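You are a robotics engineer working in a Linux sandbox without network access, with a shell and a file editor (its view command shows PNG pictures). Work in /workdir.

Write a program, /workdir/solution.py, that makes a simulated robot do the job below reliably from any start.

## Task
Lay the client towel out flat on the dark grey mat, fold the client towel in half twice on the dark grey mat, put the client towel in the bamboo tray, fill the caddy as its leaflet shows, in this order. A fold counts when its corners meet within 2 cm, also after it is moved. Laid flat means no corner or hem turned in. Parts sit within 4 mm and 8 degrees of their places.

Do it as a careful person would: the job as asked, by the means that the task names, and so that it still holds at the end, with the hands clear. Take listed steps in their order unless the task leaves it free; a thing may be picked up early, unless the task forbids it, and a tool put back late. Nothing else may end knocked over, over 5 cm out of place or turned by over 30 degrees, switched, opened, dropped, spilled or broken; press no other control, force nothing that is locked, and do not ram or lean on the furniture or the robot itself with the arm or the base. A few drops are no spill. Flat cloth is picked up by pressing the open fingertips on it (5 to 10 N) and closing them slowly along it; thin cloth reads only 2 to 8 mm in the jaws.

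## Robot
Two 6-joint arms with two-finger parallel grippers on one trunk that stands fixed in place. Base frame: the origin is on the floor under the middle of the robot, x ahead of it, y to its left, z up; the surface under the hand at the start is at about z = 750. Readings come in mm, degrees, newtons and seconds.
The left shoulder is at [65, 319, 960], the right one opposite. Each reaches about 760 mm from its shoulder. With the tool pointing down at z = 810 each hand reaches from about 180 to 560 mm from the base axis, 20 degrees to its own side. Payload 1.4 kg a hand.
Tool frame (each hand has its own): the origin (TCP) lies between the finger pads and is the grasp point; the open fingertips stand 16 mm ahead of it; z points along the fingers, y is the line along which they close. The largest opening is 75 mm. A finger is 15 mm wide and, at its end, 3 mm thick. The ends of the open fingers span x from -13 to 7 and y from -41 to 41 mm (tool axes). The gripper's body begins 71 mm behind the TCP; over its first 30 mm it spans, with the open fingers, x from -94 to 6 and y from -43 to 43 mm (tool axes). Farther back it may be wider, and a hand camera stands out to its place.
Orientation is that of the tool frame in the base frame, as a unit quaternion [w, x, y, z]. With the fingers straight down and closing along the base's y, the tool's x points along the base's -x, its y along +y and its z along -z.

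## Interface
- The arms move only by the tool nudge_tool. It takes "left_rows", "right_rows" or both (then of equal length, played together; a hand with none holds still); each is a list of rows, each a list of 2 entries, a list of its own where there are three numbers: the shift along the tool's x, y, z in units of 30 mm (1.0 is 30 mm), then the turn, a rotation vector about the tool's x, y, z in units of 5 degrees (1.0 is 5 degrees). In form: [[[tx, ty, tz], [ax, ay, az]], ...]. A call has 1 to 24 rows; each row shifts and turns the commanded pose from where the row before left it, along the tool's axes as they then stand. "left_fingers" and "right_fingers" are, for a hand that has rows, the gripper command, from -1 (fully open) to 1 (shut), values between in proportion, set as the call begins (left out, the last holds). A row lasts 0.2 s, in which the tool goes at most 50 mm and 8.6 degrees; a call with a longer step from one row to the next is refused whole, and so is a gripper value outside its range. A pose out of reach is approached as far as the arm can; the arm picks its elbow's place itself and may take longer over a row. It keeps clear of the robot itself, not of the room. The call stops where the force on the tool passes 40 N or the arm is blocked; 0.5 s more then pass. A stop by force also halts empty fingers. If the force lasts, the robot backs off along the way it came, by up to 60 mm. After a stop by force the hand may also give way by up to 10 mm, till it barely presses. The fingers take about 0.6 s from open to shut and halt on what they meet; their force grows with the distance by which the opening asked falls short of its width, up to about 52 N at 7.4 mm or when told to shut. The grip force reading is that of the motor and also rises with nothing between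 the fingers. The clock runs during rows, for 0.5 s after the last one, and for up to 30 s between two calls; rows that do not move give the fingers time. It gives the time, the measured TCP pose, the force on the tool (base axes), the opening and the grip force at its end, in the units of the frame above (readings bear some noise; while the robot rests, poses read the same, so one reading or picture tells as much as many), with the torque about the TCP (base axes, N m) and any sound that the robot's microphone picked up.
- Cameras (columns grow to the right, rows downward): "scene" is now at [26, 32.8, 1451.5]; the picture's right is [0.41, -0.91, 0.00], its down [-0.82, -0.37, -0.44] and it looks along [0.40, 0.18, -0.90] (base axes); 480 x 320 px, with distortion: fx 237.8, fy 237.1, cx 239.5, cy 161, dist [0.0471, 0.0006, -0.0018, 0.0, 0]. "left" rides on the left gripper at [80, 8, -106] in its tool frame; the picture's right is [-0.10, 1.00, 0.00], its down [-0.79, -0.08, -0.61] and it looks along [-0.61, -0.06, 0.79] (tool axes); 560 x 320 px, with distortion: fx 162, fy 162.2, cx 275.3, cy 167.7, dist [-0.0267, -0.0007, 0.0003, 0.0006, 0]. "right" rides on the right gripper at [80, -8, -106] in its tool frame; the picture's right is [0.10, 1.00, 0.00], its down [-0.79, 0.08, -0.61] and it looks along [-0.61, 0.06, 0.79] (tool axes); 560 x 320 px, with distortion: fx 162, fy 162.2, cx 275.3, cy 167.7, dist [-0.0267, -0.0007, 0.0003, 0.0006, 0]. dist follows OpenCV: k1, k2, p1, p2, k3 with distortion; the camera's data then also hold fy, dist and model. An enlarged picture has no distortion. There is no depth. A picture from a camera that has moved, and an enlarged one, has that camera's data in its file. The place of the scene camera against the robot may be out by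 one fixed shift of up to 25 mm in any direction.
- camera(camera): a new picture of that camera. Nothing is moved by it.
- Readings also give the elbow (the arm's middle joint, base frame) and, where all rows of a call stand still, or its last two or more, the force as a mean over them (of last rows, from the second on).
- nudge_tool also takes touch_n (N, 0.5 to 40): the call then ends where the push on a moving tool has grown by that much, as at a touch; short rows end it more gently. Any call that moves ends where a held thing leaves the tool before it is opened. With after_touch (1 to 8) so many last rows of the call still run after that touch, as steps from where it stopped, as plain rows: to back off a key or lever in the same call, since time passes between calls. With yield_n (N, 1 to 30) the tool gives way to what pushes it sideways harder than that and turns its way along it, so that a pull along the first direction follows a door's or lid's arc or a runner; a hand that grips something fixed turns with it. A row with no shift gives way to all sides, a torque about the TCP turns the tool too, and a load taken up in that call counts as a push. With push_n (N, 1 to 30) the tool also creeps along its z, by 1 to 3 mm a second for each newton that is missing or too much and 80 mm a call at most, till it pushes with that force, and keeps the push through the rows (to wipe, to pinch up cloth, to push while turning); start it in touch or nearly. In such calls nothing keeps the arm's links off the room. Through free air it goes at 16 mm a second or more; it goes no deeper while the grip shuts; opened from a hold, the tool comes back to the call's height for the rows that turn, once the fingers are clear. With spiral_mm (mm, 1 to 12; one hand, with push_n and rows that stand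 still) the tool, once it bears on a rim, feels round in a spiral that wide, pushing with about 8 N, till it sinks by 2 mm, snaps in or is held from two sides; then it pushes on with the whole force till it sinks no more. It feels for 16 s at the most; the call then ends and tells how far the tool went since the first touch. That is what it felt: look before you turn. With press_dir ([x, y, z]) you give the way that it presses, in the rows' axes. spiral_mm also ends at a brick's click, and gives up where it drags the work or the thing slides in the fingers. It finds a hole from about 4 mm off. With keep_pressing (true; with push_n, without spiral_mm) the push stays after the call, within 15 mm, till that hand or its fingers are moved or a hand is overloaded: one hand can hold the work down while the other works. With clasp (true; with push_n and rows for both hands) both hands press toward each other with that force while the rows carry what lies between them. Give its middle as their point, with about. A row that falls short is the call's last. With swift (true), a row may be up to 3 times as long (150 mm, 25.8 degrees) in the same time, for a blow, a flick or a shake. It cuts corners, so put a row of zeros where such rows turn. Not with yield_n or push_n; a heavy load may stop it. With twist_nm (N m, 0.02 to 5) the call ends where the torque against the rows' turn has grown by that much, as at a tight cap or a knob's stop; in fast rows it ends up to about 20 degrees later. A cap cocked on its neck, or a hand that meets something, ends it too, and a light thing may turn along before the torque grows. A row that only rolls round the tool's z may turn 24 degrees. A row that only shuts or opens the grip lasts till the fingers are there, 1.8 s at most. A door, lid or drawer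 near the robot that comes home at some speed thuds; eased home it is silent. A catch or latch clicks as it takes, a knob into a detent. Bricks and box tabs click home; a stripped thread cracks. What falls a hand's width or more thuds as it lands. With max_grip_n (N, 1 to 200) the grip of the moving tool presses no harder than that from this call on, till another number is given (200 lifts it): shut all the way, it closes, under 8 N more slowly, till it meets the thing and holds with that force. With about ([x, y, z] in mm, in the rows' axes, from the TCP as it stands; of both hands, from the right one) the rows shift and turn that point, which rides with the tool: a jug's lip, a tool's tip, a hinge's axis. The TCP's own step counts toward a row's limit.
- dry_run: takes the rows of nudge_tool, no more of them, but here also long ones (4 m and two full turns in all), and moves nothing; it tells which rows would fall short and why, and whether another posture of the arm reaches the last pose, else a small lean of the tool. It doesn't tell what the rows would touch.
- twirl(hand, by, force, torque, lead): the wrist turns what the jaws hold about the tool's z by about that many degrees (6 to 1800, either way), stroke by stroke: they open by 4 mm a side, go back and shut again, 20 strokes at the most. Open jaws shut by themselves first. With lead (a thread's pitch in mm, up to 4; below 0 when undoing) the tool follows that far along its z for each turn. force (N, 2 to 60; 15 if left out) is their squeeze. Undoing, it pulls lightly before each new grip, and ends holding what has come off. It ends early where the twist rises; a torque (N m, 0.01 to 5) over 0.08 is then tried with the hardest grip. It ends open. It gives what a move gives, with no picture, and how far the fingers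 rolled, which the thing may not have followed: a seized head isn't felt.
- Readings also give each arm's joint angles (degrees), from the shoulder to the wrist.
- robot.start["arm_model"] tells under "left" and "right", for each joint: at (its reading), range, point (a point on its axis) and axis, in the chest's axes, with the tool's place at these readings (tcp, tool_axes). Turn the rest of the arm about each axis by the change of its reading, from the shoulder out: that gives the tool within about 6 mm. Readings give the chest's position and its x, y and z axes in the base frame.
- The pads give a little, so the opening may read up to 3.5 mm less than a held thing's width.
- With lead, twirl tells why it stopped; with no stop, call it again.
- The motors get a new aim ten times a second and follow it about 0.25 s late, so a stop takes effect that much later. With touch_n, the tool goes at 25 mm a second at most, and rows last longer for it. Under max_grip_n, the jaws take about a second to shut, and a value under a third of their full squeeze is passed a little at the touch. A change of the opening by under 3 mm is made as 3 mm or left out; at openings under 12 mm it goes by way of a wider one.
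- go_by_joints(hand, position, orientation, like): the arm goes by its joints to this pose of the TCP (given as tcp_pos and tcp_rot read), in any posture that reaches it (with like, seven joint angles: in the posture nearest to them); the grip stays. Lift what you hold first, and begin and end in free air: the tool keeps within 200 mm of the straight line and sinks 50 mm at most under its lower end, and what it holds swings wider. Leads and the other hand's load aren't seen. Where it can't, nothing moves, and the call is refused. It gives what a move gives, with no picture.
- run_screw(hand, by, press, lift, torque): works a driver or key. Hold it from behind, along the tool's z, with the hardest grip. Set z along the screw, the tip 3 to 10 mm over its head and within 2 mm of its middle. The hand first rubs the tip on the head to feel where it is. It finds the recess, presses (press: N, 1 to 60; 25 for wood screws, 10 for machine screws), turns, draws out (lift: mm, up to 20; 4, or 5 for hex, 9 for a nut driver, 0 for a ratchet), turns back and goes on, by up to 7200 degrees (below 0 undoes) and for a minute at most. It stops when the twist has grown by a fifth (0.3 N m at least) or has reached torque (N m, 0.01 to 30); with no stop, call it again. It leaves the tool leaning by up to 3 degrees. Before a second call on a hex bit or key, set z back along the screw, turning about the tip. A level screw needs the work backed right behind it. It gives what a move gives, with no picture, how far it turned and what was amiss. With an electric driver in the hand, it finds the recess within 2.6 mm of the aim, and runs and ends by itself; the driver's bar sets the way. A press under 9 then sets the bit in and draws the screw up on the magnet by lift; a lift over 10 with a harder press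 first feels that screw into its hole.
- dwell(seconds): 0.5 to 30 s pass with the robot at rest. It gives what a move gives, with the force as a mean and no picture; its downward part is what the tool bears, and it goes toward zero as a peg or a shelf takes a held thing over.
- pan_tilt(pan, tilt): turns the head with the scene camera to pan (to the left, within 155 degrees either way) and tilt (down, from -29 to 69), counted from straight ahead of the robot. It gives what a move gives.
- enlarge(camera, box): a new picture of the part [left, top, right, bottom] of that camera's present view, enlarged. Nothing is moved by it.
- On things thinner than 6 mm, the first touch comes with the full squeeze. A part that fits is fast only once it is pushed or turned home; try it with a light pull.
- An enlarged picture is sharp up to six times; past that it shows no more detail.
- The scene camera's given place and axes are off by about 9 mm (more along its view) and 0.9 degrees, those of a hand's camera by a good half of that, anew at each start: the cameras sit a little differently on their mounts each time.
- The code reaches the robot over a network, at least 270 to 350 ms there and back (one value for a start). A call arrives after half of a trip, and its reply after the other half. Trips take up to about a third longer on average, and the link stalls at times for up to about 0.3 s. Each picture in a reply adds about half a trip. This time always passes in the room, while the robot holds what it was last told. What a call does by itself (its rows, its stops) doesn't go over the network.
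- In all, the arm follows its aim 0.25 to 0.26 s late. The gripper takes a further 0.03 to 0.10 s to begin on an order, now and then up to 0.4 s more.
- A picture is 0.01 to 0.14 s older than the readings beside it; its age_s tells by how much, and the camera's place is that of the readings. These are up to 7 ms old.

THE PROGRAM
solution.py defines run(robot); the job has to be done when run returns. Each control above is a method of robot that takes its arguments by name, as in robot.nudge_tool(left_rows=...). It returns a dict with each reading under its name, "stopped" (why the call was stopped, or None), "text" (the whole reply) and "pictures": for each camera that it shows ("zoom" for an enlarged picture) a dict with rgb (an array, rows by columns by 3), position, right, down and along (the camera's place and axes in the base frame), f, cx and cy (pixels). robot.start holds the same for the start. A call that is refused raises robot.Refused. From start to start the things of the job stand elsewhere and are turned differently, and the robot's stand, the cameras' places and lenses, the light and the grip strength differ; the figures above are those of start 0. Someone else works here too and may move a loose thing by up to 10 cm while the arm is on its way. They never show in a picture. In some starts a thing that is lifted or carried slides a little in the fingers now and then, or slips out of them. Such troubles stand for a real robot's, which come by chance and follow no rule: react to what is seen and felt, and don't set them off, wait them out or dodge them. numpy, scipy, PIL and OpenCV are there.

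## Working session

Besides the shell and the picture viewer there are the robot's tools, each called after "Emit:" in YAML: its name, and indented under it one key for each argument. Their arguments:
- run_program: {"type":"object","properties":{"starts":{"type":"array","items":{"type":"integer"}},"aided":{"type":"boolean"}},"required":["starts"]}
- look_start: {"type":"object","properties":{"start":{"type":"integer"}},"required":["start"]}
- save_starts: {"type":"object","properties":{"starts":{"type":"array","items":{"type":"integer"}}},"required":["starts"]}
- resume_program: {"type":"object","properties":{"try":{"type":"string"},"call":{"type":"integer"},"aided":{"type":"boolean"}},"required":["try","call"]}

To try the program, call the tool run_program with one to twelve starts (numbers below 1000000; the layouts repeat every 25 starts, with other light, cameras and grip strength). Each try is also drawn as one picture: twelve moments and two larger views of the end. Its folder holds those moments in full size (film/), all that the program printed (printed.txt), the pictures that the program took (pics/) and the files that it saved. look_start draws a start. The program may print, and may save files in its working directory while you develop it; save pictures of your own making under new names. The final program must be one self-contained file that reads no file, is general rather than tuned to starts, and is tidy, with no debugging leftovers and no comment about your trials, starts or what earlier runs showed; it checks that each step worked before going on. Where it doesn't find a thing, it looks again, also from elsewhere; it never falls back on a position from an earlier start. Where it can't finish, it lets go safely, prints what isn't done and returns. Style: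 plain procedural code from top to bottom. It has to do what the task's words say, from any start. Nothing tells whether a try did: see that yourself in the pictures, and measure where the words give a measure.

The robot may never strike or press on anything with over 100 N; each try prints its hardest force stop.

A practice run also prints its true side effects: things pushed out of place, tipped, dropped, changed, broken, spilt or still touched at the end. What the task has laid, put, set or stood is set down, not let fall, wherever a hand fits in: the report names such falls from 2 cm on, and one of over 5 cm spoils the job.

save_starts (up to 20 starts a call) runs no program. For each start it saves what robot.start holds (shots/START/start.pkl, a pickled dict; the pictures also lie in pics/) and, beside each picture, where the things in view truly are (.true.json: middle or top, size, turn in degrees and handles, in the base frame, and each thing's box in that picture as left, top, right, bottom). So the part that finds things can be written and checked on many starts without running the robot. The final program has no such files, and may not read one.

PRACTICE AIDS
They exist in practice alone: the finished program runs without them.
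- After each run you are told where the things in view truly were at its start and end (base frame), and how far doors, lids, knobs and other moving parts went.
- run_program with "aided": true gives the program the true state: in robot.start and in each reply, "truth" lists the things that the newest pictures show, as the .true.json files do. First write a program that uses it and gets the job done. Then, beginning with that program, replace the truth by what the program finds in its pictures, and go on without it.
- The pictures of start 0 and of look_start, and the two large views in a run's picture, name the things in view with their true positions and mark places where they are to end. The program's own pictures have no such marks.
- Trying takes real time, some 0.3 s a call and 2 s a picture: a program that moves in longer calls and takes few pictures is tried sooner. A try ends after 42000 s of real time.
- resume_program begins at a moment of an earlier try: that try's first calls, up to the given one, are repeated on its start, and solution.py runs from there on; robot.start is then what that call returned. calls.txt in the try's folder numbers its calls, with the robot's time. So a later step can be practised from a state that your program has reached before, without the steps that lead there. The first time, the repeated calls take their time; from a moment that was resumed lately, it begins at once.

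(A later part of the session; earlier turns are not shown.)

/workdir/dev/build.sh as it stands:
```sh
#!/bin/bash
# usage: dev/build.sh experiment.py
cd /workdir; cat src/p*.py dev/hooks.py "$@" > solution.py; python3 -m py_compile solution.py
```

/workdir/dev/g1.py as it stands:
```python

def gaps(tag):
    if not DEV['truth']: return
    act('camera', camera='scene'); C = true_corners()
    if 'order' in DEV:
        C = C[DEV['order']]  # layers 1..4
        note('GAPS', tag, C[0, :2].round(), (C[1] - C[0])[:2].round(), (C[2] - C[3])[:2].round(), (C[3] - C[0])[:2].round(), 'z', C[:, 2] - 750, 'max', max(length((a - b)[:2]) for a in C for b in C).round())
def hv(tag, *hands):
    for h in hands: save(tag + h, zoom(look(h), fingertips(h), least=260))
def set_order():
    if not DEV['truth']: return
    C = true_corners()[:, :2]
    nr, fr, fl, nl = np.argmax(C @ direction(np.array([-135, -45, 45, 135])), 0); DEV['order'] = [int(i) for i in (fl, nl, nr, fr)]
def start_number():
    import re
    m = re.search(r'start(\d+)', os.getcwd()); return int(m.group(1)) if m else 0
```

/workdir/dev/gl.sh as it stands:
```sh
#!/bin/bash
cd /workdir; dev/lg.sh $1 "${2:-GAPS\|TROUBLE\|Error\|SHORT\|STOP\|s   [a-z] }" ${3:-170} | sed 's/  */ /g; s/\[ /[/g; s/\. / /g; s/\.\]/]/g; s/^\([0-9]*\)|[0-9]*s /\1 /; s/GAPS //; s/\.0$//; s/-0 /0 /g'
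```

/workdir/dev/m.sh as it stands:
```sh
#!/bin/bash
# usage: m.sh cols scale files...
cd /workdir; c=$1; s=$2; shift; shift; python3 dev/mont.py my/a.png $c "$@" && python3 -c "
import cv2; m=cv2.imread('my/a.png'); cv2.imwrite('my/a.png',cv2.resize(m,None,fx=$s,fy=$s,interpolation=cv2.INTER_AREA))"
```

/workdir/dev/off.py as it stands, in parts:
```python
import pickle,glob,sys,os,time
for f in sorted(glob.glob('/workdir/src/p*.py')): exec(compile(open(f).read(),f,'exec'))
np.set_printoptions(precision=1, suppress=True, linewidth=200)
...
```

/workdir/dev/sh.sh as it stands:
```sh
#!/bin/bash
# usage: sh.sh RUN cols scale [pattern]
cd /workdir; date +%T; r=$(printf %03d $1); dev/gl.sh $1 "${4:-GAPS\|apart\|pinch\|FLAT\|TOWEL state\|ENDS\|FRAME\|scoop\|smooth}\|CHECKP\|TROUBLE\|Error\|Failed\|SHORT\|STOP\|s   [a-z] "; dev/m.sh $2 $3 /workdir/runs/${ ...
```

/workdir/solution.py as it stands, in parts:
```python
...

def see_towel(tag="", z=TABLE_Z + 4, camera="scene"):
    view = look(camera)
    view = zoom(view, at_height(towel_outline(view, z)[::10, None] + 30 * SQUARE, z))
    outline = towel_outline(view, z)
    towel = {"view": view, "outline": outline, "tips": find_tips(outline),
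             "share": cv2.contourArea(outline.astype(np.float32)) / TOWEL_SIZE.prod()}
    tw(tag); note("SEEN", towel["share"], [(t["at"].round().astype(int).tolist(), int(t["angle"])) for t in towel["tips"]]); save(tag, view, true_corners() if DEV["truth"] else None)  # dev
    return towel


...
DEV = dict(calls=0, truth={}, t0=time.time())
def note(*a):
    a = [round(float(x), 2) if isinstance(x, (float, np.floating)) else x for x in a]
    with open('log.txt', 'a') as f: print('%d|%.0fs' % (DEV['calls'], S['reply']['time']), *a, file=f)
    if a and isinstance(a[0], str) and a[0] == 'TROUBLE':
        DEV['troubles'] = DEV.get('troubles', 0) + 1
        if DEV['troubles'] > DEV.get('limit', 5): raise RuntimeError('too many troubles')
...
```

Emit:
resume_program:
  try: "072_start5"
  call: 303
  aided: true

```text
start 5: the program ran to its end; ended at 778 s after 80 calls; force stops 0; side effects: none; picture: runs/079_start5/film.png
truly, at the start (base frame, mm): client towel middle [281.0, 161.0, 780.0], its own corners [[181.0, 144.0, 753.0], [311.0, 174.0, 753.0], [417.0, 168.0, 753.0], [174.0, 161.0, 792.0]], 18% lying open; dark grey mat top [380.0, 250.0, 750.0], turned -90.0 degrees; bamboo tray top [340.0, -19.0, 754.0], turned -80.0 degrees; manicure caddy middle [464.0, 684.0, 770.0], turned 7.0 degrees; base coat bottle middle [264.0, 700.0, 797.0], turned -6.0 degrees; cherry polish bottle middle [479.0, 529.0, 797.0], turned -80.0 degrees; top coat bottle middle [207.0, 574.0, 797.0], turned -41.0 degrees; nail prep bottle middle [428.0, 533.0, 797.0], turned -52.0 degrees; small oil bottle middle [353.0, 568.0, 797.0], turned -30.0 degrees; hand cream tube middle [200.0, 675.0, 800.0], turned 124.0 degrees; nail dusting brush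 middle [263.0, 515.0, 796.0], turned -93.0 degrees; bamboo tray middle [340.0, -19.0, 760.0], turned -80.0 degrees; caddy board middle [338.0, 603.0, 754.0], turned -94.0 degrees
truly, at the end (base frame, mm): client towel middle [347.0, -12.0, 766.0], its own corners [[409.0, 81.0, 775.0], [414.0, 78.0, 757.0], [413.0, 85.0, 763.0], [421.0, 85.0, 768.0]], 27% lying open; dark grey mat top [380.0, 250.0, 750.0], turned -90.0 degrees; bamboo tray top [338.0, -21.0, 754.0], turned -79.0 degrees; manicure caddy middle [464.0, 684.0, 770.0], turned 7.0 degrees; base coat bottle middle [264.0, 700.0, 797.0], turned -6.0 degrees; cherry polish bottle middle [479.0, 529.0, 797.0], turned -80.0 degrees; top coat bottle middle [207.0, 574.0, 797.0], turned -41.0 degrees; nail prep bottle middle [428.0, 533.0, 797.0], turned -52.0 degrees; small oil bottle middle [353.0, 568.0, 797.0], turned -30.0 degrees; hand cream tube middle [200.0, 675.0, 800.0], turned 124.0 degrees; nail dusting brush middle [263.0, 515.0, 796.0], turned -93.0 degrees; caddy board middle [338.0, 603.0, 754.0], turned -94.0 degrees; bamboo tray middle [338.0, -21.0, 760.0], turned -79.0 degrees
```

```bash
cd /workdir && dev/sh.sh 79 4 0.7 "GAPS\|CORNERS\|wedge\|pinch\|FRAME\|scoop\|tray"
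```

```text
01:04:30
== runs/079_start5
305 FRAME 2 [343 312.5] [160 205] 0.0 0.27
306 fold2 [273 401] [-8 0] [3 18] [-9 -7] z [3 9 14 20] max 18
307 CHECKPOINT fold2 wall 2
310 wedge [99 97.3] 0.32
310 CORNERS left 310 [260.3 397.1] [8.6 14.6] [7.9 13.8] gap 16.91
311 left [273 401] [-8 0] [3 18] [-9 -7] z [3 9 14 20] max 18
318 pinch left [286.3 364.1 766 ] [0 0 0] [-1.5 -0.2 18.1] [-1.7 -0.6 17.1] shut [-2.4 -0.9 15.3] w 3.8
327 wedge [97.6 99 ] 0.26
327 CORNERS left 327 [271.8 406.6] [-1.2 9 ] [-2.5 7.6] gap 9.09
328 left [275 405] [-8 1] [-4 11] [-1 0] z [3 9 14 22] max 12
330 again tray [359.7 -234.4 87.7] [360 -230 87.7] 0.72
335 FRAME 2 [339.5 318.2] [158.9 205.1] -3.12 0.27
336 fold2 [275 405] [-8 1] [-4 11] [-1 0] z [3 9 14 22] max 12
337 CHECKPOINT fold2 wall 84
348 scoop [284.5 218.5] [158.9 205.1] -3.12 3.18 w 9.6
358 TOWEL tray [[279, -137, 775], [282, -134, 757], [275, -133, 763], [278, -125, 768]] open 0.26 top 785.0 sides [4 7 9 12]
358 FRAME tray [359 -223.4] [156.2 203.7] 3.58 [358.2 -233.1 87.8] -17.37
359 CHECKPOINT tray wall 204
362 wedge [99.5 96 ] 0.35
362 CORNERS right 362 [278.1 -135.3] [3.5 8.8] [-0.8 -0.6] gap 10.3
363 right [282 -134] [-7 1] [-1 12] [-3 -3] z [7 13 18 25] max 12
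364 CHECKPOINT loaded wall 209
366 again tray [358.2 -233.1 87.8] [360 -232.5 87.8] 0.68
371 tray [359 -235.2 87.4] [320 -23.4 10.1] 761.35 3.8
378 again tray [320 -23.4 10.1] [320 -27.5 10.1] 0.65
380 home [394 72] [-1 7] [12 4] [-5 3] z [7 13 18 25] max 13
```

View /workdir/my/a.png

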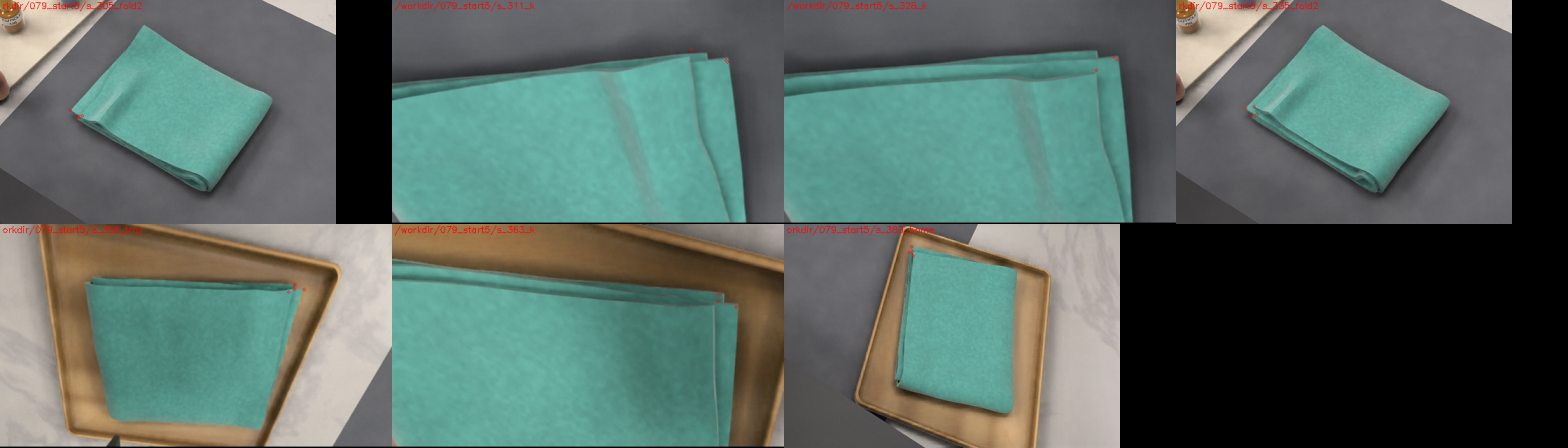

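```bash
cd /workdir && cat > dev/full.py <<'E'
_run = run
def run(robot):
    DEV['stop'] = 2700; DEV['limit'] = 16
    try:
        _run(robot)
    except Exception:
        note(traceback.format_exc()[-700:])
E
cat > dev/final.py <<'E'
import glob, re
text = "".join(open(f).read() for f in sorted(glob.glob("/workdir/src/p*.py")))
text = "".join(l for l in text.splitlines(True) if not l.rstrip().endswith("# dev"))
text = text.replace('def see_towel(tag="", ', "def see_towel(")
text = re.sub(r'see_towel\("[^"]*"( % times)?(, )?', "see_towel(", text)
text = re.sub(r"\n+(# -{20,})", r"\n\n\n\1", text)
text = re.sub(r"\n{4,}", "\n\n\n", text).rstrip() + "\n"
assert not re.search(r"DEV|note\(|checkpoint|pickle|\bsave\(|\bgaps\(", text)
compile(text, "solution.py", "exec")
open("/workdir/solution.py", "w").write(text)
print(len(text.splitlines()), "lines; longest", max(map(len, text.splitlines())))
E
python3 dev/final.py; python3 -m pyflakes solution.py 2>&1 | head; cp solution.py my/final_v1.py; dev/build.sh dev/g1.py dev/full.py; nproc
```

```text
1983 lines; longest 145
python3.13: No module named pyflakes
2
```

Emit:
run_program:
  starts: [107,112,113,114,115,117,118,119,120,121,122,123]
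  aided: true

```text
start 107: the program ran to its end; ended at 1432 s after 754 calls; force stops 0; side effects: none; picture: runs/080_start107/film.png
truly, at the start (base frame, mm): client towel middle [303.0, 175.0, 779.0], its own corners [[186.0, 153.0, 753.0], [329.0, 190.0, 753.0], [443.0, 201.0, 753.0], [196.0, 166.0, 789.0]], 19% lying open; dark grey mat top [380.0, 250.0, 750.0], turned -90.0 degrees; bamboo tray top [349.0, -90.0, 754.0], turned -85.0 degrees; manicure caddy middle [488.0, 588.0, 770.0], turned -97.0 degrees; base coat bottle middle [385.0, 559.0, 797.0], turned 157.0 degrees; cherry polish bottle middle [313.0, 498.0, 797.0], turned 143.0 degrees; top coat bottle middle [311.0, 659.0, 797.0], turned -167.0 degrees; nail prep bottle middle [299.0, 568.0, 797.0], turned 167.0 degrees; small oil bottle middle [228.0, 609.0, 797.0], turned -3.0 degrees; hand cream tube middle [379.0, 512.0, 800.0], turned 168.0 degrees; nail dusting brush middle [385.0, 728.0, 765.0], turned -1.0 degrees; bamboo tray middle [349.0, -90.0, 760.0], turned -85.0 degrees; caddy board middle [383.0, 586.0, 754.0], turned -96.0 degrees
truly, at the end (base frame, mm): client towel middle [354.0, -77.0, 766.0], its own corners [[437.0, -1.0, 775.0], [437.0, -3.0, 757.0], [437.0, 4.0, 762.0], [442.0, 2.0, 770.0]], 25% lying open; dark grey mat top [380.0, 250.0, 750.0], turned -90.0 degrees; bamboo tray top [341.0, -93.0, 754.0], turned -83.0 degrees; manicure caddy middle [488.0, 589.0, 770.0], turned -97.0 degrees; base coat bottle middle [522.0, 654.0, 803.0], turned 157.0 degrees; cherry polish bottle middle [516.0, 609.0, 803.0], turned 153.0 degrees; top coat bottle middle [510.0, 562.0, 803.0], turned -157.0 degrees; nail prep bottle middle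 [504.0, 518.0, 803.0], turned 177.0 degrees; small oil bottle middle [470.0, 642.0, 803.0], turned 7.0 degrees; hand cream tube middle [466.0, 593.0, 806.0], turned -172.0 degrees; nail dusting brush middle [458.0, 541.0, 802.0], turned -129.0 degrees; bamboo tray middle [341.0, -93.0, 760.0], turned -83.0 degrees; caddy board middle [383.0, 586.0, 754.0], turned -96.0 degrees
The job is done.

start 112: the program ran to its end; ended at 1913 s after 994 calls; force stops 0; side effects: none; picture: runs/080_start112/film.png
truly, at the start (base frame, mm): client towel middle [362.0, 184.0, 778.0], its own corners [[267.0, 137.0, 753.0], [385.0, 210.0, 753.0], [495.0, 238.0, 753.0], [261.0, 160.0, 783.0]], 18% lying open; dark grey mat top [380.0, 250.0, 750.0], turned -90.0 degrees; bamboo tray top [372.0, -99.0, 754.0], turned -91.0 degrees; manicure caddy middle [467.0, 580.0, 770.0], turned -93.0 degrees; base coat bottle middle [236.0, 630.0, 797.0], turned -107.0 degrees; cherry polish bottle middle [374.0, 545.0, 797.0], turned 40.0 degrees; top coat bottle middle [338.0, 752.0, 764.0], turned -3.0 degrees; nail prep bottle middle [325.0, 620.0, 797.0], turned 134.0 degrees; small oil bottle middle [235.0, 497.0, 797.0], turned 18.0 degrees; hand cream tube middle [229.0, 578.0, 800.0], turned 125.0 degrees; nail dusting brush middle [295.0, 536.0, 796.0], turned -101.0 degrees; bamboo tray middle [372.0, -99.0, 760.0], turned -91.0 degrees; caddy board middle [367.0, 585.0, 754.0], turned -93.0 degrees
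truly, at the end (base frame, mm): client towel middle [408.0, -73.0, 767.0], its own corners [[492.0, 7.0, 776.0], [492.0, -1.0, 757.0], [490.0, 6.0, 762.0], [496.0, 4.0, 767.0]], 26% lying open; dark grey mat top [380.0, 250.0, 750.0], turned -90.0 degrees; bamboo tray top [373.0, -98.0, 754.0], turned -90.0 degrees; manicure caddy middle [467.0, 580.0, 770.0], turned -93.0 degrees; base coat bottle middle [496.0, 647.0, 803.0], turned -167.0 degrees; cherry polish bottle middle [492.0, 601.0, 803.0], turned 40.0 degrees; top coat bottle middle [490.0, 556.0, 803.0], turned -36.0 degrees; nail prep bottle middle [487.0, 510.0, 803.0], turned 143.0 degrees; small oil bottle middle [445.0, 632.0, 803.0], turned 8.0 degrees; hand cream tube middle [444.0, 582.0, 806.0], turned 126.0 degrees; nail dusting brush middle [440.0, 530.0, 802.0], turned -141.0 degrees; bamboo tray middle [373.0, -98.0, 760.0], turned -90.0 degrees; caddy board middle [367.0, 585.0, 754.0], turned -93.0 degrees
Looking again, because the base coat is not where it was
Looking again, because the base coat is not where it was
Looking again, because the base coat is not where it was
Looking again, because the base coat is not where it was
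Looking again, because the base coat is not where it was
Looking again, because the fingers met something on their way to the base coat
Looking again, because the base coat is not where it was
Looking again, because the base coat is not where it was
The job is done.

start 113: the program ran to its end; ended at 1803 s after 916 calls; force stops 0; side effects: none; picture: runs/080_start113/film.png
truly, at the start (base frame, mm): client towel middle [329.0, 176.0, 779.0], its own corners [[227.0, 159.0, 753.0], [357.0, 186.0, 753.0], [467.0, 171.0, 753.0], [226.0, 172.0, 792.0]], 18% lying open; dark grey mat top [380.0, 250.0, 750.0], turned -90.0 degrees; bamboo tray top [365.0, -53.0, 754.0], turned -79.0 degrees; manicure caddy middle [439.0, 519.0, 770.0], turned -1.0 degrees; base coat bottle middle [339.0, 772.0, 789.0], turned -161.0 degrees; cherry polish bottle middle [208.0, 588.0, 797.0], turned -90.0 degrees; top coat bottle middle [410.0, 627.0, 797.0], turned -39.0 degrees; nail prep bottle middle [556.0, 616.0, 780.0], turned -20.0 degrees; small oil bottle middle [280.0, 756.0, 764.0], turned -1.0 degrees; hand cream tube middle [281.0, 438.0, 763.0], turned -174.0 degrees; nail dusting brush middle [319.0, 635.0, 796.0], turned 147.0 degrees; bamboo tray middle [365.0, -53.0, 760.0], turned -79.0 degrees; caddy board middle [355.0, 600.0, 754.0], turned -90.0 degrees
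truly, at the end (base frame, mm): client towel middle [377.0, -33.0, 766.0], its own corners [[444.0, 55.0, 774.0], [451.0, 52.0, 757.0], [449.0, 62.0, 762.0], [450.0, 62.0, 768.0]], 26% lying open; dark grey mat top [380.0, 250.0, 750.0], turned -90.0 degrees; bamboo tray top [359.0, -55.0, 754.0], turned -76.0 degrees; manicure caddy middle [439.0, 519.0, 770.0], turned -1.0 degrees; base coat bottle middle [370.0, 543.0, 803.0], turned 179.0 degrees; cherry polish bottle middle [416.0, 543.0, 803.0], turned -129.0 degrees; top coat bottle middle [463.0, 542.0, 803.0], turned -58.0 degrees; nail prep bottle middle [508.0, 541.0, 803.0], turned 51.0 degrees; small oil bottle middle [389.0, 495.0, 803.0], turned -56.0 degrees; hand cream tube middle [439.0, 494.0, 806.0], turned -65.0 degrees; nail dusting brush middle [488.0, 494.0, 802.0], turned 128.0 degrees; caddy board middle [355.0, 600.0, 754.0], turned -90.0 degrees; bamboo tray middle [359.0, -55.0, 760.0], turned -76.0 degrees
Looking again, because the fingers did not get hold of the nail prep
The job is done.

start 114: the program ran to its end; ended at 1623 s after 926 calls; force stops 0; side effects: none; picture: runs/080_start114/film.png
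truly, at the start (base frame, mm): client towel middle [292.0, 234.0, 778.0], its own corners [[223.0, 158.0, 753.0], [306.0, 264.0, 753.0], [402.0, 325.0, 753.0], [206.0, 173.0, 775.0]], 18% lying open; dark grey mat top [380.0, 300.0, 750.0], turned -90.0 degrees; bamboo tray top [384.0, -39.0, 754.0], turned -118.0 degrees; manicure caddy middle [455.0, 650.0, 770.0], turned -90.0 degrees; base coat bottle middle [224.0, 488.0, 764.0], turned 0.0 degrees; cherry polish bottle middle [287.0, 572.0, 797.0], turned 179.0 degrees; top coat bottle middle [225.0, 688.0, 797.0], turned 82.0 degrees; nail prep bottle middle [347.0, 562.0, 797.0], turned -108.0 degrees; small oil bottle middle [363.0, 645.0, 797.0], turned 28.0 degrees; hand cream tube middle [220.0, 637.0, 800.0], turned -129.0 degrees; nail dusting brush middle [290.0, 625.0, 796.0], turned -48.0 degrees; bamboo tray middle [384.0, -39.0, 760.0], turned -118.0 degrees; caddy board middle [355.0, 650.0, 754.0], turned -90.0 degrees
truly, at the end (base frame, mm): client towel middle [413.0, -41.0, 767.0], its own corners [[518.0, -10.0, 773.0], [524.0, -24.0, 757.0], [529.0, -11.0, 760.0], [529.0, -13.0, 766.0]], 26% lying open; dark grey mat top [380.0, 300.0, 750.0], turned -90.0 degrees; bamboo tray top [385.0, -41.0, 754.0], turned -116.0 degrees; manicure caddy middle [456.0, 650.0, 770.0], turned -89.0 degrees; base coat bottle middle [479.0, 718.0, 803.0], turned 145.0 degrees; cherry polish bottle middle [479.0, 672.0, 803.0], turned -180.0 degrees; top coat bottle middle [480.0, 626.0, 803.0], turned -165.0 degrees; nail prep bottle middle [480.0, 580.0, 803.0], turned -88.0 degrees; small oil bottle middle [433.0, 700.0, 803.0], turned 59.0 degrees; hand cream tube middle [432.0, 649.0, 806.0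], turned -128.0 degrees; nail dusting brush middle [434.0, 598.0, 802.0], turned -78.0 degrees; caddy board middle [356.0, 649.0, 754.0], turned -90.0 degrees; bamboo tray middle [385.0, -41.0, 760.0], turned -116.0 degrees
Looking again, because a move was stopped: stopped in row 5 (left hand): the held thing left the tool; the commanded pose is now the measured one
The job is done.

start 115: the program ran to its end; ended at 1448 s after 746 calls; force stops 0; side effects: none; picture: runs/080_start115/film.png
truly, at the start (base frame, mm): client towel middle [313.0, 223.0, 778.0], its own corners [[240.0, 147.0, 753.0], [326.0, 251.0, 753.0], [430.0, 317.0, 753.0], [229.0, 158.0, 783.0]], 19% lying open; dark grey mat top [380.0, 250.0, 750.0], turned -90.0 degrees; bamboo tray top [392.0, -67.0, 754.0], turned -117.0 degrees; manicure caddy middle [459.0, 583.0, 770.0], turned -81.0 degrees; base coat bottle middle [212.0, 706.0, 797.0], turned -126.0 degrees; cherry polish bottle middle [353.0, 546.0, 797.0], turned -92.0 degrees; top coat bottle middle [297.0, 691.0, 797.0], turned 91.0 degrees; nail prep bottle middle [357.0, 678.0, 797.0], turned -92.0 degrees; small oil bottle middle [204.0, 549.0, 797.0], turned 54.0 degrees; hand cream tube middle [293.0, 624.0, 800.0], turned -178.0 degrees; nail dusting brush middle [355.0, 612.0, 796.0], turned -92.0 degrees; bamboo tray middle [392.0, -67.0, 760.0], turned -117.0 degrees; caddy board middle [365.0, 611.0, 754.0], turned -92.0 degrees
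truly, at the end (base frame, mm): client towel middle [414.0, -65.0, 767.0], its own corners [[519.0, -32.0, 774.0], [528.0, -39.0, 757.0], [516.0, -21.0, 762.0], [532.0, -33.0, 768.0]], 26% lying open; dark grey mat top [380.0, 250.0, 750.0], turned -90.0 degrees; bamboo tray top [395.0, -69.0, 754.0], turned -114.0 degrees; manicure caddy middle [459.0, 584.0, 770.0], turned -81.0 degrees; base coat bottle middle [471.0, 655.0, 803.0], turned -156.0 degrees; cherry polish bottle middle [478.0, 609.0, 803.0], turned -62.0 degrees; top coat bottle middle [487.0, 564.0, 803.0], turned 101.0 degrees; nail prep bottle middle [493.0, 520.0, 803.0], turned -61.0 degrees; small oil bottle middle [427.0, 630.0, 803.0], turned 63.0 degrees; hand cream tube middle [435.0, 579.0, 806.0], turned -168.0 degrees; nail dusting brush middle [442.0, 530.0, 802.0], turned -101.0 degrees; caddy board middle [365.0, 611.0, 754.0], turned -92.0 degrees; bamboo tray middle [395.0, -69.0, 760.0], turned -114.0 degrees
Looking again, because an arm cannot follow its way
The job is done.

start 117: the program ran to its end; ended at 2701 s after 1264 calls; force stops 0; side effects: mc prep is still touched; picture: runs/080_start117/film.png
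truly, at the start (base frame, mm): client towel middle [327.0, 131.0, 778.0], its own corners [[224.0, 110.0, 753.0], [354.0, 141.0, 753.0], [470.0, 123.0, 753.0], [219.0, 128.0, 789.0]], 19% lying open; dark grey mat top [380.0, 250.0, 750.0], turned -90.0 degrees; bamboo tray top [374.0, -67.0, 754.0], turned -67.0 degrees; manicure caddy middle [428.0, 552.0, 770.0], turned 90.0 degrees; base coat bottle middle [334.0, 585.0, 797.0], turned 132.0 degrees; cherry polish bottle middle [570.0, 556.0, 764.0], turned -89.0 degrees; top coat bottle middle [578.0, 636.0, 764.0], turned -93.0 degrees; nail prep bottle middle [200.0, 621.0, 797.0], turned -100.0 degrees; small oil bottle middle [336.0, 515.0, 797.0], turned -139.0 degrees; hand cream tube middle [316.0, 767.0, 763.0], turned -5.0 degrees; nail dusting brush middle [332.0, 683.0, 796.0], turned -88.0 degrees; bamboo tray middle [374.0, -67.0, 760.0], turned -67.0 degrees; caddy board middle [355.0, 600.0, 754.0], turned -90.0 degrees
truly, at the end (base frame, mm): client towel middle [371.0, -52.0, 766.0], its own corners [[430.0, 48.0, 757.0], [427.0, 44.0, 776.0], [433.0, 48.0, 771.0], [428.0, 52.0, 762.0]], 27% lying open; dark grey mat top [380.0, 250.0, 750.0], turned -90.0 degrees; bamboo tray top [368.0, -73.0, 754.0], turned -64.0 degrees; manicure caddy middle [428.0, 552.0, 770.0], turned 90.0 degrees; base coat bottle middle [404.0, 482.0, 803.0], turned 111.0 degrees; cherry polish bottle middle [405.0, 528.0, 803.0], turned -35.0 degrees; top coat bottle middle [578.0, 636.0, 764.0], turned -93.0 degrees; nail prep bottle middle [405.0, 623.0, 841.0], turned -129.0 degrees; small oil bottle middle [336.0, 515.0, 797.0], turned -139.0 degrees; hand cream tube middle [316.0, 767.0, 763.0], turned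 -5.0 degrees; nail dusting brush middle [332.0, 683.0, 796.0], turned -88.0 degrees; caddy board middle [355.0, 600.0, 754.0], turned -90.0 degrees; caddy leaflet middle [732.0, 541.0, 883.0], turned -94.0 degrees; bamboo tray middle [368.0, -73.0, 760.0], turned -64.0 degrees
Looking again, because the right hand has no hold on the towel
Looking again, because the top coat is not where it was
Looking again, because the top coat is not where it was

start 118: the program ran to its end; ended at 2701 s after 1261 calls; force stops 0; side effects: towel tray is still touched; picture: runs/080_start118/film.png
truly, at the start (base frame, mm): client towel middle [289.0, 141.0, 777.0], its own corners [[200.0, 86.0, 753.0], [307.0, 163.0, 753.0], [435.0, 183.0, 753.0], [191.0, 101.0, 775.0]], 18% lying open; dark grey mat top [380.0, 250.0, 750.0], turned -90.0 degrees; bamboo tray top [360.0, -52.0, 754.0], turned -104.0 degrees; manicure caddy middle [474.0, 600.0, 770.0], turned 123.0 degrees; base coat bottle middle [301.0, 656.0, 797.0], turned -130.0 degrees; cherry polish bottle middle [210.0, 536.0, 797.0], turned -76.0 degrees; top coat bottle middle [302.0, 765.0, 764.0], turned -3.0 degrees; nail prep bottle middle [334.0, 555.0, 797.0], turned -60.0 degrees; small oil bottle middle [240.0, 612.0, 797.0], turned 113.0 degrees; hand cream tube middle [284.0, 444.0, 763.0], turned 172.0 degrees; nail dusting brush middle [266.0, 558.0, 796.0], turned 9.0 degrees; bamboo tray middle [360.0, -52.0, 760.0], turned -104.0 degrees; caddy board middle [355.0, 600.0, 754.0], turned -90.0 degrees
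truly, at the end (base frame, mm): client towel middle [389.0, -72.0, 767.0], its own corners [[495.0, -19.0, 774.0], [491.0, -28.0, 757.0], [490.0, -20.0, 762.0], [495.0, -18.0, 768.0]], 26% lying open; dark grey mat top [380.0, 250.0, 750.0], turned -90.0 degrees; bamboo tray top [359.0, -81.0, 754.0], turned -98.0 degrees; manicure caddy middle [474.0, 600.0, 770.0], turned 123.0 degrees; base coat bottle middle [301.0, 656.0, 797.0], turned -130.0 degrees; cherry polish bottle middle [210.0, 536.0, 797.0], turned -76.0 degrees; top coat bottle middle [302.0, 765.0, 764.0], turned -3.0 degrees; nail prep bottle middle [334.0, 555.0, 797.0], turned -60.0 degrees; small oil bottle middle [240.0, 612.0, 797.0], turned 113.0 degrees; hand cream tube middle [403.0, 761.0, 792.0], turned 53.0 degrees; nail dusting brush middle [266.0, 558.0, 796.0], turned 9.0 degrees; bamboo tray middle [359.0, -81.0, 760.0], turned -98.0 degrees; caddy board middle [355.0, 600.0, 754.0], turned -90.0 degrees
Looking again, because the towel's top layer could not be pinched
Looking again, because a move was stopped: stopped in row 3 (left hand): the held thing left the tool; the commanded pose is now the measured one
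Looking again, because the towel's corners are 29 mm apart
Looking again, because the towel's corners are 18 mm apart
Looking again, because the towel's top layer could not be pinched

start 119: the program ran to its end; ended at 1855 s after 1070 calls; force stops 0; side effects: none; picture: runs/080_start119/film.png
truly, at the start (base frame, mm): client towel middle [301.0, 191.0, 779.0], its own corners [[218.0, 129.0, 753.0], [320.0, 217.0, 753.0], [421.0, 263.0, 753.0], [203.0, 151.0, 786.0]], 18% lying open; dark grey mat top [380.0, 250.0, 750.0], turned -90.0 degrees; bamboo tray top [317.0, -33.0, 754.0], turned -87.0 degrees; manicure caddy middle [462.0, 565.0, 770.0], turned -92.0 degrees; base coat bottle middle [235.0, 579.0, 797.0], turned 126.0 degrees; cherry polish bottle middle [332.0, 500.0, 797.0], turned 130.0 degrees; top coat bottle middle [463.0, 762.0, 764.0], turned -179.0 degrees; nail prep bottle middle [321.0, 690.0, 797.0], turned 47.0 degrees; small oil bottle middle [210.0, 632.0, 797.0], turned -153.0 degrees; hand cream tube middle [360.0, 575.0, 800.0], turned 8.0 degrees; nail dusting brush middle [220.0, 511.0, 796.0], turned -141.0 degrees; bamboo tray middle [317.0, -33.0, 760.0], turned -87.0 degrees; caddy board middle [366.0, 600.0, 754.0], turned -88.0 degrees
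truly, at the end (base frame, mm): client towel middle [332.0, -13.0, 766.0], its own corners [[424.0, 62.0, 769.0], [417.0, 67.0, 763.0], [419.0, 62.0, 757.0], [418.0, 58.0, 777.0]], 26% lying open; dark grey mat top [380.0, 250.0, 750.0], turned -90.0 degrees; bamboo tray top [314.0, -31.0, 754.0], turned -86.0 degrees; manicure caddy middle [462.0, 565.0, 770.0], turned -92.0 degrees; base coat bottle middle [488.0, 634.0, 803.0], turned 108.0 degrees; cherry polish bottle middle [488.0, 588.0, 803.0], turned 161.0 degrees; top coat bottle middle [463.0, 762.0, 764.0], turned -179.0 degrees; nail prep bottle middle [484.0, 494.0, 803.0], turned 8.0 degrees; small oil bottle middle [439.0, 615.0, 803.0], turned -164.0 degrees; hand cream tube middle [438.0, 565.0, 806.0], turned 28.0 degrees; nail dusting brush middle [436.0, 515.0, 802.0], turned 150.0 degrees; bamboo tray middle [314.0, -31.0, 760.0], turned -86.0 degrees; caddy board middle [366.0, 600.0, 754.0], turned -88.0 degrees
Looking again, because the right hand has no hold on the towel
Looking again, because there is no room to grip the top coat
Looking again, because there is no room to grip the top coat
Looking again, because there is no room to grip the top coat
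Looking again, because there is no room to grip the top coat
Looking again, because there is no room to grip the top coat
Looking again, because there is no room to grip the top coat
Looking again, because there is no room to grip the top coat
Looking again, because there is no room to grip the top coat
Looking again, because there is no room to grip the top coat
Looking again, because there is no room to grip the top coat
Looking again, because there is no room to grip the top coat
Looking again, because there is no room to grip the top coat
Looking again, because there is no room to grip the top coat
Looking again, because there is no room to grip the top coat
Looking again, because not in the caddy: top coat
Giving up: the caddy is not filled.

start 120: the program ran to its end; ended at 1840 s after 1019 calls; force stops 0; side effects: none; picture: runs/080_start120/film.png
truly, at the start (base frame, mm): client towel middle [380.0, 177.0, 778.0], its own corners [[292.0, 121.0, 753.0], [401.0, 203.0, 753.0], [511.0, 242.0, 753.0], [286.0, 131.0, 779.0]], 19% lying open; dark grey mat top [380.0, 250.0, 750.0], turned -90.0 degrees; bamboo tray top [347.0, -139.0, 754.0], turned -96.0 degrees; manicure caddy middle [477.0, 604.0, 770.0], turned -96.0 degrees; base coat bottle middle [240.0, 645.0, 797.0], turned -85.0 degrees; cherry polish bottle middle [379.0, 538.0, 797.0], turned 89.0 degrees; top coat bottle middle [379.0, 666.0, 797.0], turned 25.0 degrees; nail prep bottle middle [328.0, 703.0, 797.0], turned 94.0 degrees; small oil bottle middle [265.0, 553.0, 797.0], turned 9.0 degrees; hand cream tube middle [255.0, 696.0, 800.0], turned 39.0 degrees; nail dusting brush middle [311.0, 605.0, 796.0], turned 144.0 degrees; bamboo tray middle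 [347.0, -139.0, 760.0], turned -96.0 degrees; caddy board middle [377.0, 614.0, 754.0], turned -96.0 degrees
truly, at the end (base frame, mm): client towel middle [378.0, -130.0, 767.0], its own corners [[472.0, -69.0, 773.0], [476.0, -86.0, 756.0], [476.0, -78.0, 760.0], [476.0, -78.0, 765.0]], 26% lying open; dark grey mat top [380.0, 250.0, 750.0], turned -90.0 degrees; bamboo tray top [344.0, -141.0, 754.0], turned -93.0 degrees; manicure caddy middle [477.0, 604.0, 770.0], turned -96.0 degrees; base coat bottle middle [508.0, 671.0, 803.0], turned -105.0 degrees; cherry polish bottle middle [504.0, 625.0, 803.0], turned 109.0 degrees; top coat bottle middle [498.0, 580.0, 803.0], turned 36.0 degrees; nail prep bottle middle [494.0, 533.0, 803.0], turned 103.0 degrees; small oil bottle middle [458.0, 657.0, 803.0], turned 20.0 degrees; hand cream tube middle [453.0, 607.0, 806.0], turned 30.0 degrees; nail dusting brush middle [448.0, 556.0, 802.0], turned 105.0 degrees; bamboo tray middle [344.0, -141.0, 760.0], turned -93.0 degrees; caddy board middle [377.0, 614.0, 754.0], turned -96.0 degrees
Looking again, because the towel's top layer could not be pinched
Looking again, because the towel's top layer could not be pinched
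The job is done.

start 121: the program ran to its end; ended at 1994 s after 1060 calls; force stops 0; side effects: none; picture: runs/080_start121/film.png
truly, at the start (base frame, mm): client towel middle [329.0, 136.0, 778.0], its own corners [[228.0, 109.0, 753.0], [348.0, 151.0, 753.0], [470.0, 159.0, 753.0], [217.0, 133.0, 787.0]], 17% lying open; dark grey mat top [380.0, 250.0, 750.0], turned -90.0 degrees; bamboo tray top [370.0, -60.0, 754.0], turned -108.0 degrees; manicure caddy middle [507.0, 594.0, 770.0], turned -96.0 degrees; base coat bottle middle [310.0, 764.0, 764.0], turned -177.0 degrees; cherry polish bottle middle [363.0, 667.0, 797.0], turned 65.0 degrees; top coat bottle middle [311.0, 587.0, 797.0], turned 29.0 degrees; nail prep bottle middle [259.0, 508.0, 797.0], turned 95.0 degrees; small oil bottle middle [211.0, 507.0, 797.0], turned 24.0 degrees; hand cream tube middle [233.0, 656.0, 800.0], turned 45.0 degrees; nail dusting brush middle [199.0, 572.0, 796.0], turned -110.0 degrees; bamboo tray middle [370.0, -60.0, 760.0], turned -108.0 degrees; caddy board middle [355.0, 600.0, 754.0], turned -90.0 degrees
truly, at the end (base frame, mm): client towel middle [402.0, -53.0, 766.0], its own corners [[502.0, -11.0, 771.0], [504.0, -32.0, 757.0], [517.0, -4.0, 758.0], [515.0, -3.0, 764.0]], 29% lying open; dark grey mat top [380.0, 250.0, 750.0], turned -90.0 degrees; bamboo tray top [367.0, -62.0, 754.0], turned -106.0 degrees; manicure caddy middle [508.0, 594.0, 770.0], turned -96.0 degrees; base coat bottle middle [538.0, 661.0, 803.0], turned 95.0 degrees; cherry polish bottle middle [533.0, 614.0, 803.0], turned 64.0 degrees; top coat bottle middle [530.0, 569.0, 803.0], turned 29.0 degrees; nail prep bottle middle [524.0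, 524.0, 803.0], turned 125.0 degrees; small oil bottle middle [489.0, 646.0, 803.0], turned 115.0 degrees; hand cream tube middle [484.0, 597.0, 806.0], turned 44.0 degrees; nail dusting brush middle [478.0, 548.0, 802.0], turned -159.0 degrees; caddy board middle [355.0, 600.0, 754.0], turned -90.0 degrees; bamboo tray middle [367.0, -62.0, 760.0], turned -106.0 degrees
The job is done.

start 122: the program ran to its end; ended at 1447 s after 768 calls; force stops 0; side effects: none; picture: runs/080_start122/film.png
truly, at the start (base frame, mm): client towel middle [332.0, 229.0, 778.0], its own corners [[248.0, 168.0, 753.0], [351.0, 255.0, 753.0], [456.0, 310.0, 753.0], [235.0, 191.0, 777.0]], 18% lying open; dark grey mat top [380.0, 250.0, 750.0], turned -90.0 degrees; bamboo tray top [396.0, -75.0, 754.0], turned -96.0 degrees; manicure caddy middle [455.0, 600.0, 770.0], turned -90.0 degrees; base coat bottle middle [228.0, 625.0, 797.0], turned 95.0 degrees; cherry polish bottle middle [345.0, 534.0, 797.0], turned -90.0 degrees; top coat bottle middle [275.0, 648.0, 797.0], turned -91.0 degrees; nail prep bottle middle [354.0, 627.0, 797.0], turned -71.0 degrees; small oil bottle middle [297.0, 516.0, 797.0], turned -45.0 degrees; hand cream tube middle [196.0, 677.0, 800.0], turned -159.0 degrees; nail dusting brush middle [206.0, 462.0, 765.0], turned 0.0 degrees; bamboo tray middle [396.0, -75.0, 760.0], turned -96.0 degrees; caddy board middle [355.0, 600.0, 754.0], turned -90.0 degrees
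truly, at the end (base frame, mm): client towel middle [404.0, -67.0, 766.0], its own corners [[499.0, 1.0, 771.0], [497.0, 5.0, 764.0], [503.0, -3.0, 757.0], [493.0, -4.0, 777.0]], 26% lying open; dark grey mat top [380.0, 250.0, 750.0], turned -90.0 degrees; bamboo tray top [386.0, -77.0, 754.0], turned -93.0 degrees; manicure caddy middle [455.0, 600.0, 770.0], turned -90.0 degrees; base coat bottle middle [479.0, 669.0, 803.0], turned 76.0 degrees; cherry polish bottle middle [480.0, 624.0, 803.0], turned -60.0 degrees; top coat bottle middle [479.0, 577.0, 803.0], turned -81.0 degrees; nail prep bottle middle [478.0, 532.0, 803.0], turned -50.0 degrees; small oil bottle middle [431.0, 651.0, 803.0], turned -25.0 degrees; hand cream tube middle [431.0, 599.0, 806.0], turned -168.0 degrees; nail dusting brush middle [431.0, 550.0, 802.0], turned 11.0 degrees; bamboo tray middle [386.0, -77.0, 760.0], turned -93.0 degrees; caddy board middle [355.0, 600.0, 754.0], turned -90.0 degrees
The job is done.

start 123: the program ran to its end; ended at 1635 s after 835 calls; force stops 0; side effects: none; picture: runs/080_start123/film.png
truly, at the start (base frame, mm): client towel middle [359.0, 190.0, 778.0], its own corners [[267.0, 140.0, 753.0], [380.0, 215.0, 753.0], [505.0, 236.0, 753.0], [258.0, 163.0, 779.0]], 20% lying open; dark grey mat top [380.0, 250.0, 750.0], turned -90.0 degrees; bamboo tray top [393.0, -78.0, 754.0], turned -76.0 degrees; manicure caddy middle [475.0, 649.0, 770.0], turned -68.0 degrees; base coat bottle middle [195.0, 683.0, 797.0], turned -110.0 degrees; cherry polish bottle middle [332.0, 583.0, 797.0], turned 133.0 degrees; top coat bottle middle [281.0, 637.0, 797.0], turned -89.0 degrees; nail prep bottle middle [218.0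, 604.0, 797.0], turned -74.0 degrees; small oil bottle middle [342.0, 674.0, 797.0], turned 118.0 degrees; hand cream tube middle [252.0, 554.0, 800.0], turned 67.0 degrees; nail dusting brush middle [268.0, 745.0, 765.0], turned -177.0 degrees; bamboo tray middle [393.0, -78.0, 760.0], turned -76.0 degrees; caddy board middle [350.0, 605.0, 754.0], turned -89.0 degrees
truly, at the end (base frame, mm): client towel middle [403.0, -65.0, 767.0], its own corners [[472.0, 29.0, 770.0], [468.0, 34.0, 763.0], [475.0, 28.0, 757.0], [469.0, 24.0, 776.0]], 26% lying open; dark grey mat top [380.0, 250.0, 750.0], turned -90.0 degrees; bamboo tray top [387.0, -86.0, 754.0], turned -74.0 degrees; manicure caddy middle [475.0, 650.0, 770.0], turned -68.0 degrees; base coat bottle middle [471.0, 722.0, 803.0], turned -140.0 degrees; cherry polish bottle middle [488.0, 679.0, 803.0], turned 163.0 degrees; top coat bottle middle [507.0, 638.0, 803.0], turned -80.0 degrees; nail prep bottle middle [524.0, 596.0, 803.0], turned -83.0 degrees; small oil bottle middle [433.0, 687.0, 803.0], turned 89.0 degrees; hand cream tube middle [452.0, 641.0, 806.0], turned 116.0 degrees; nail dusting brush middle [472.0, 594.0, 802.0], turned -141.0 degrees; bamboo tray middle [387.0, -86.0, 760.0], turned -74.0 degrees; caddy board middle [350.0, 605.0, 754.0], turned -89.0 degrees
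The job is done.
```

```bash
cd /workdir && cat > dev/sum.py <<'E'
import sys,glob,re,numpy as np
for d in sorted(glob.glob('/workdir/runs/%03d_*'%int(sys.argv[1]))):
    if len(sys.argv)>2 and d.split('start')[1] not in sys.argv[2:]: continue
    L=open(d+'/log.txt').read().split('\n'); o=[]; lay=None; side=''
    for i,l in enumerate(L):
        m=re.match(r'(\d+)\|(\d+)s\s+(.*)',l)
        if not m: continue
        t=m.group(3); a=[np.array(x.split(),float) for x in re.findall(r'\[([-\d. ]+)\]',t)]
        if t.startswith('FLAT?'):
            if lay: o.append(lay+('' if lay=='D' else '%d/%d'%(a[1][0],a[1][2])+('' if 'False' not in t else '!')))
            lay='D'
        if t.startswith('LAY'): lay=t[4].upper()
        if t.startswith('CHECKPOINT') and t.split()[1] in ('flat','home','clear'): o.append('<%s %s>'%(t.split()[1],m.group(2))); lay=None
        if t.startswith('CORNERS'):
            g=re.search(r'max ([\d.]+)',L[i+1]); o.append('%s%d'%('m' if 'left' in t else 't',float(t.split()[-1]))+('(%d)'%float(g.group(1)) if g else ''))
        if t.startswith('TROUBLE'): o.append('X')
    print(d.split('start')[1],*o)
E
python3 dev/sum.py 80
```

```text
107 <clear 132> D C226/156! H295/291 <flat 515> m13(13) t18(20) t23(24) t7(7) <home 846>
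112 X X X X X <clear 415> D C251/239 H271/285 <flat 785> m16(15) t22(23) t43(17) t7(7) <home 1153> X X X
113 <clear 237> D C65/221! D C254/236 H275/292 <flat 830> m12(15) t19(23) t12(17) t5(11) <home 1139> X
114 <clear 262> D C289/265 H287/289 <flat 617> m16(17) m12(15) t24(29) t12(16) t9(15) <home 952> X
115 <clear 135> D C153/250 D X C244/236 H284/286 <flat 711> m26(30) m9(27) t24(27) t10(21) <home 1034>
117 <clear 119> D C187/251! H240/273 C216/287! H232/279! C205/254! X H190/199! D C291/256 H267/267 C265/254 H272/256 C238/189 H249/257 D C232/213 H286/284 <flat 1979> m18(21) m10(10) t18(20) t9(9) <home 2317> X X
118 <clear 221> D C286/261 H291/290 <flat 584> m15(17) X m14(16) X m17(19) m11(13) t20(24) t49(29) t40(20) t31(17) t29(28) X D D C221/276 H297/280 <flat 1660> m34(35) m18(17) m18(18) X D C272/277 H289/295 <flat 2249> m15(17) X m12(16) t23(29) t45(22) t3(11)
119 <clear 130> D C218/255! C234/243! H290/285 <flat 622> X <flat 665> m20(20) m11(12) t20(23) t11(9) <home 1035> X X X X X X X X X X X X X X X
120 <clear 124> D C228/277! D C235/213 H295/288 <flat 667> m13(14) m14(13) m15(14) m42(18) X m9(12) t19(20) t44(25) X t24(26) t38(19) t13(17) <home 1335>
121 <clear 126> D C145/241 H286/241 C255/212 H271/283 <flat 728> m47(53) m25(30) m14(27) t24(29) t19(29) t21(31) t17(31) t11(31) <home 1219>
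122 <clear 270> D C222/277 H290/293 <flat 627> m31(33) m21(22) m11(12) t25(26) t10(11) <home 973>
123 <clear 133> D C219/224! H254/279 C237/229 H289/292 <flat 722> m27(31) m10(12) t27(28) t8(9) <home 1039>
```

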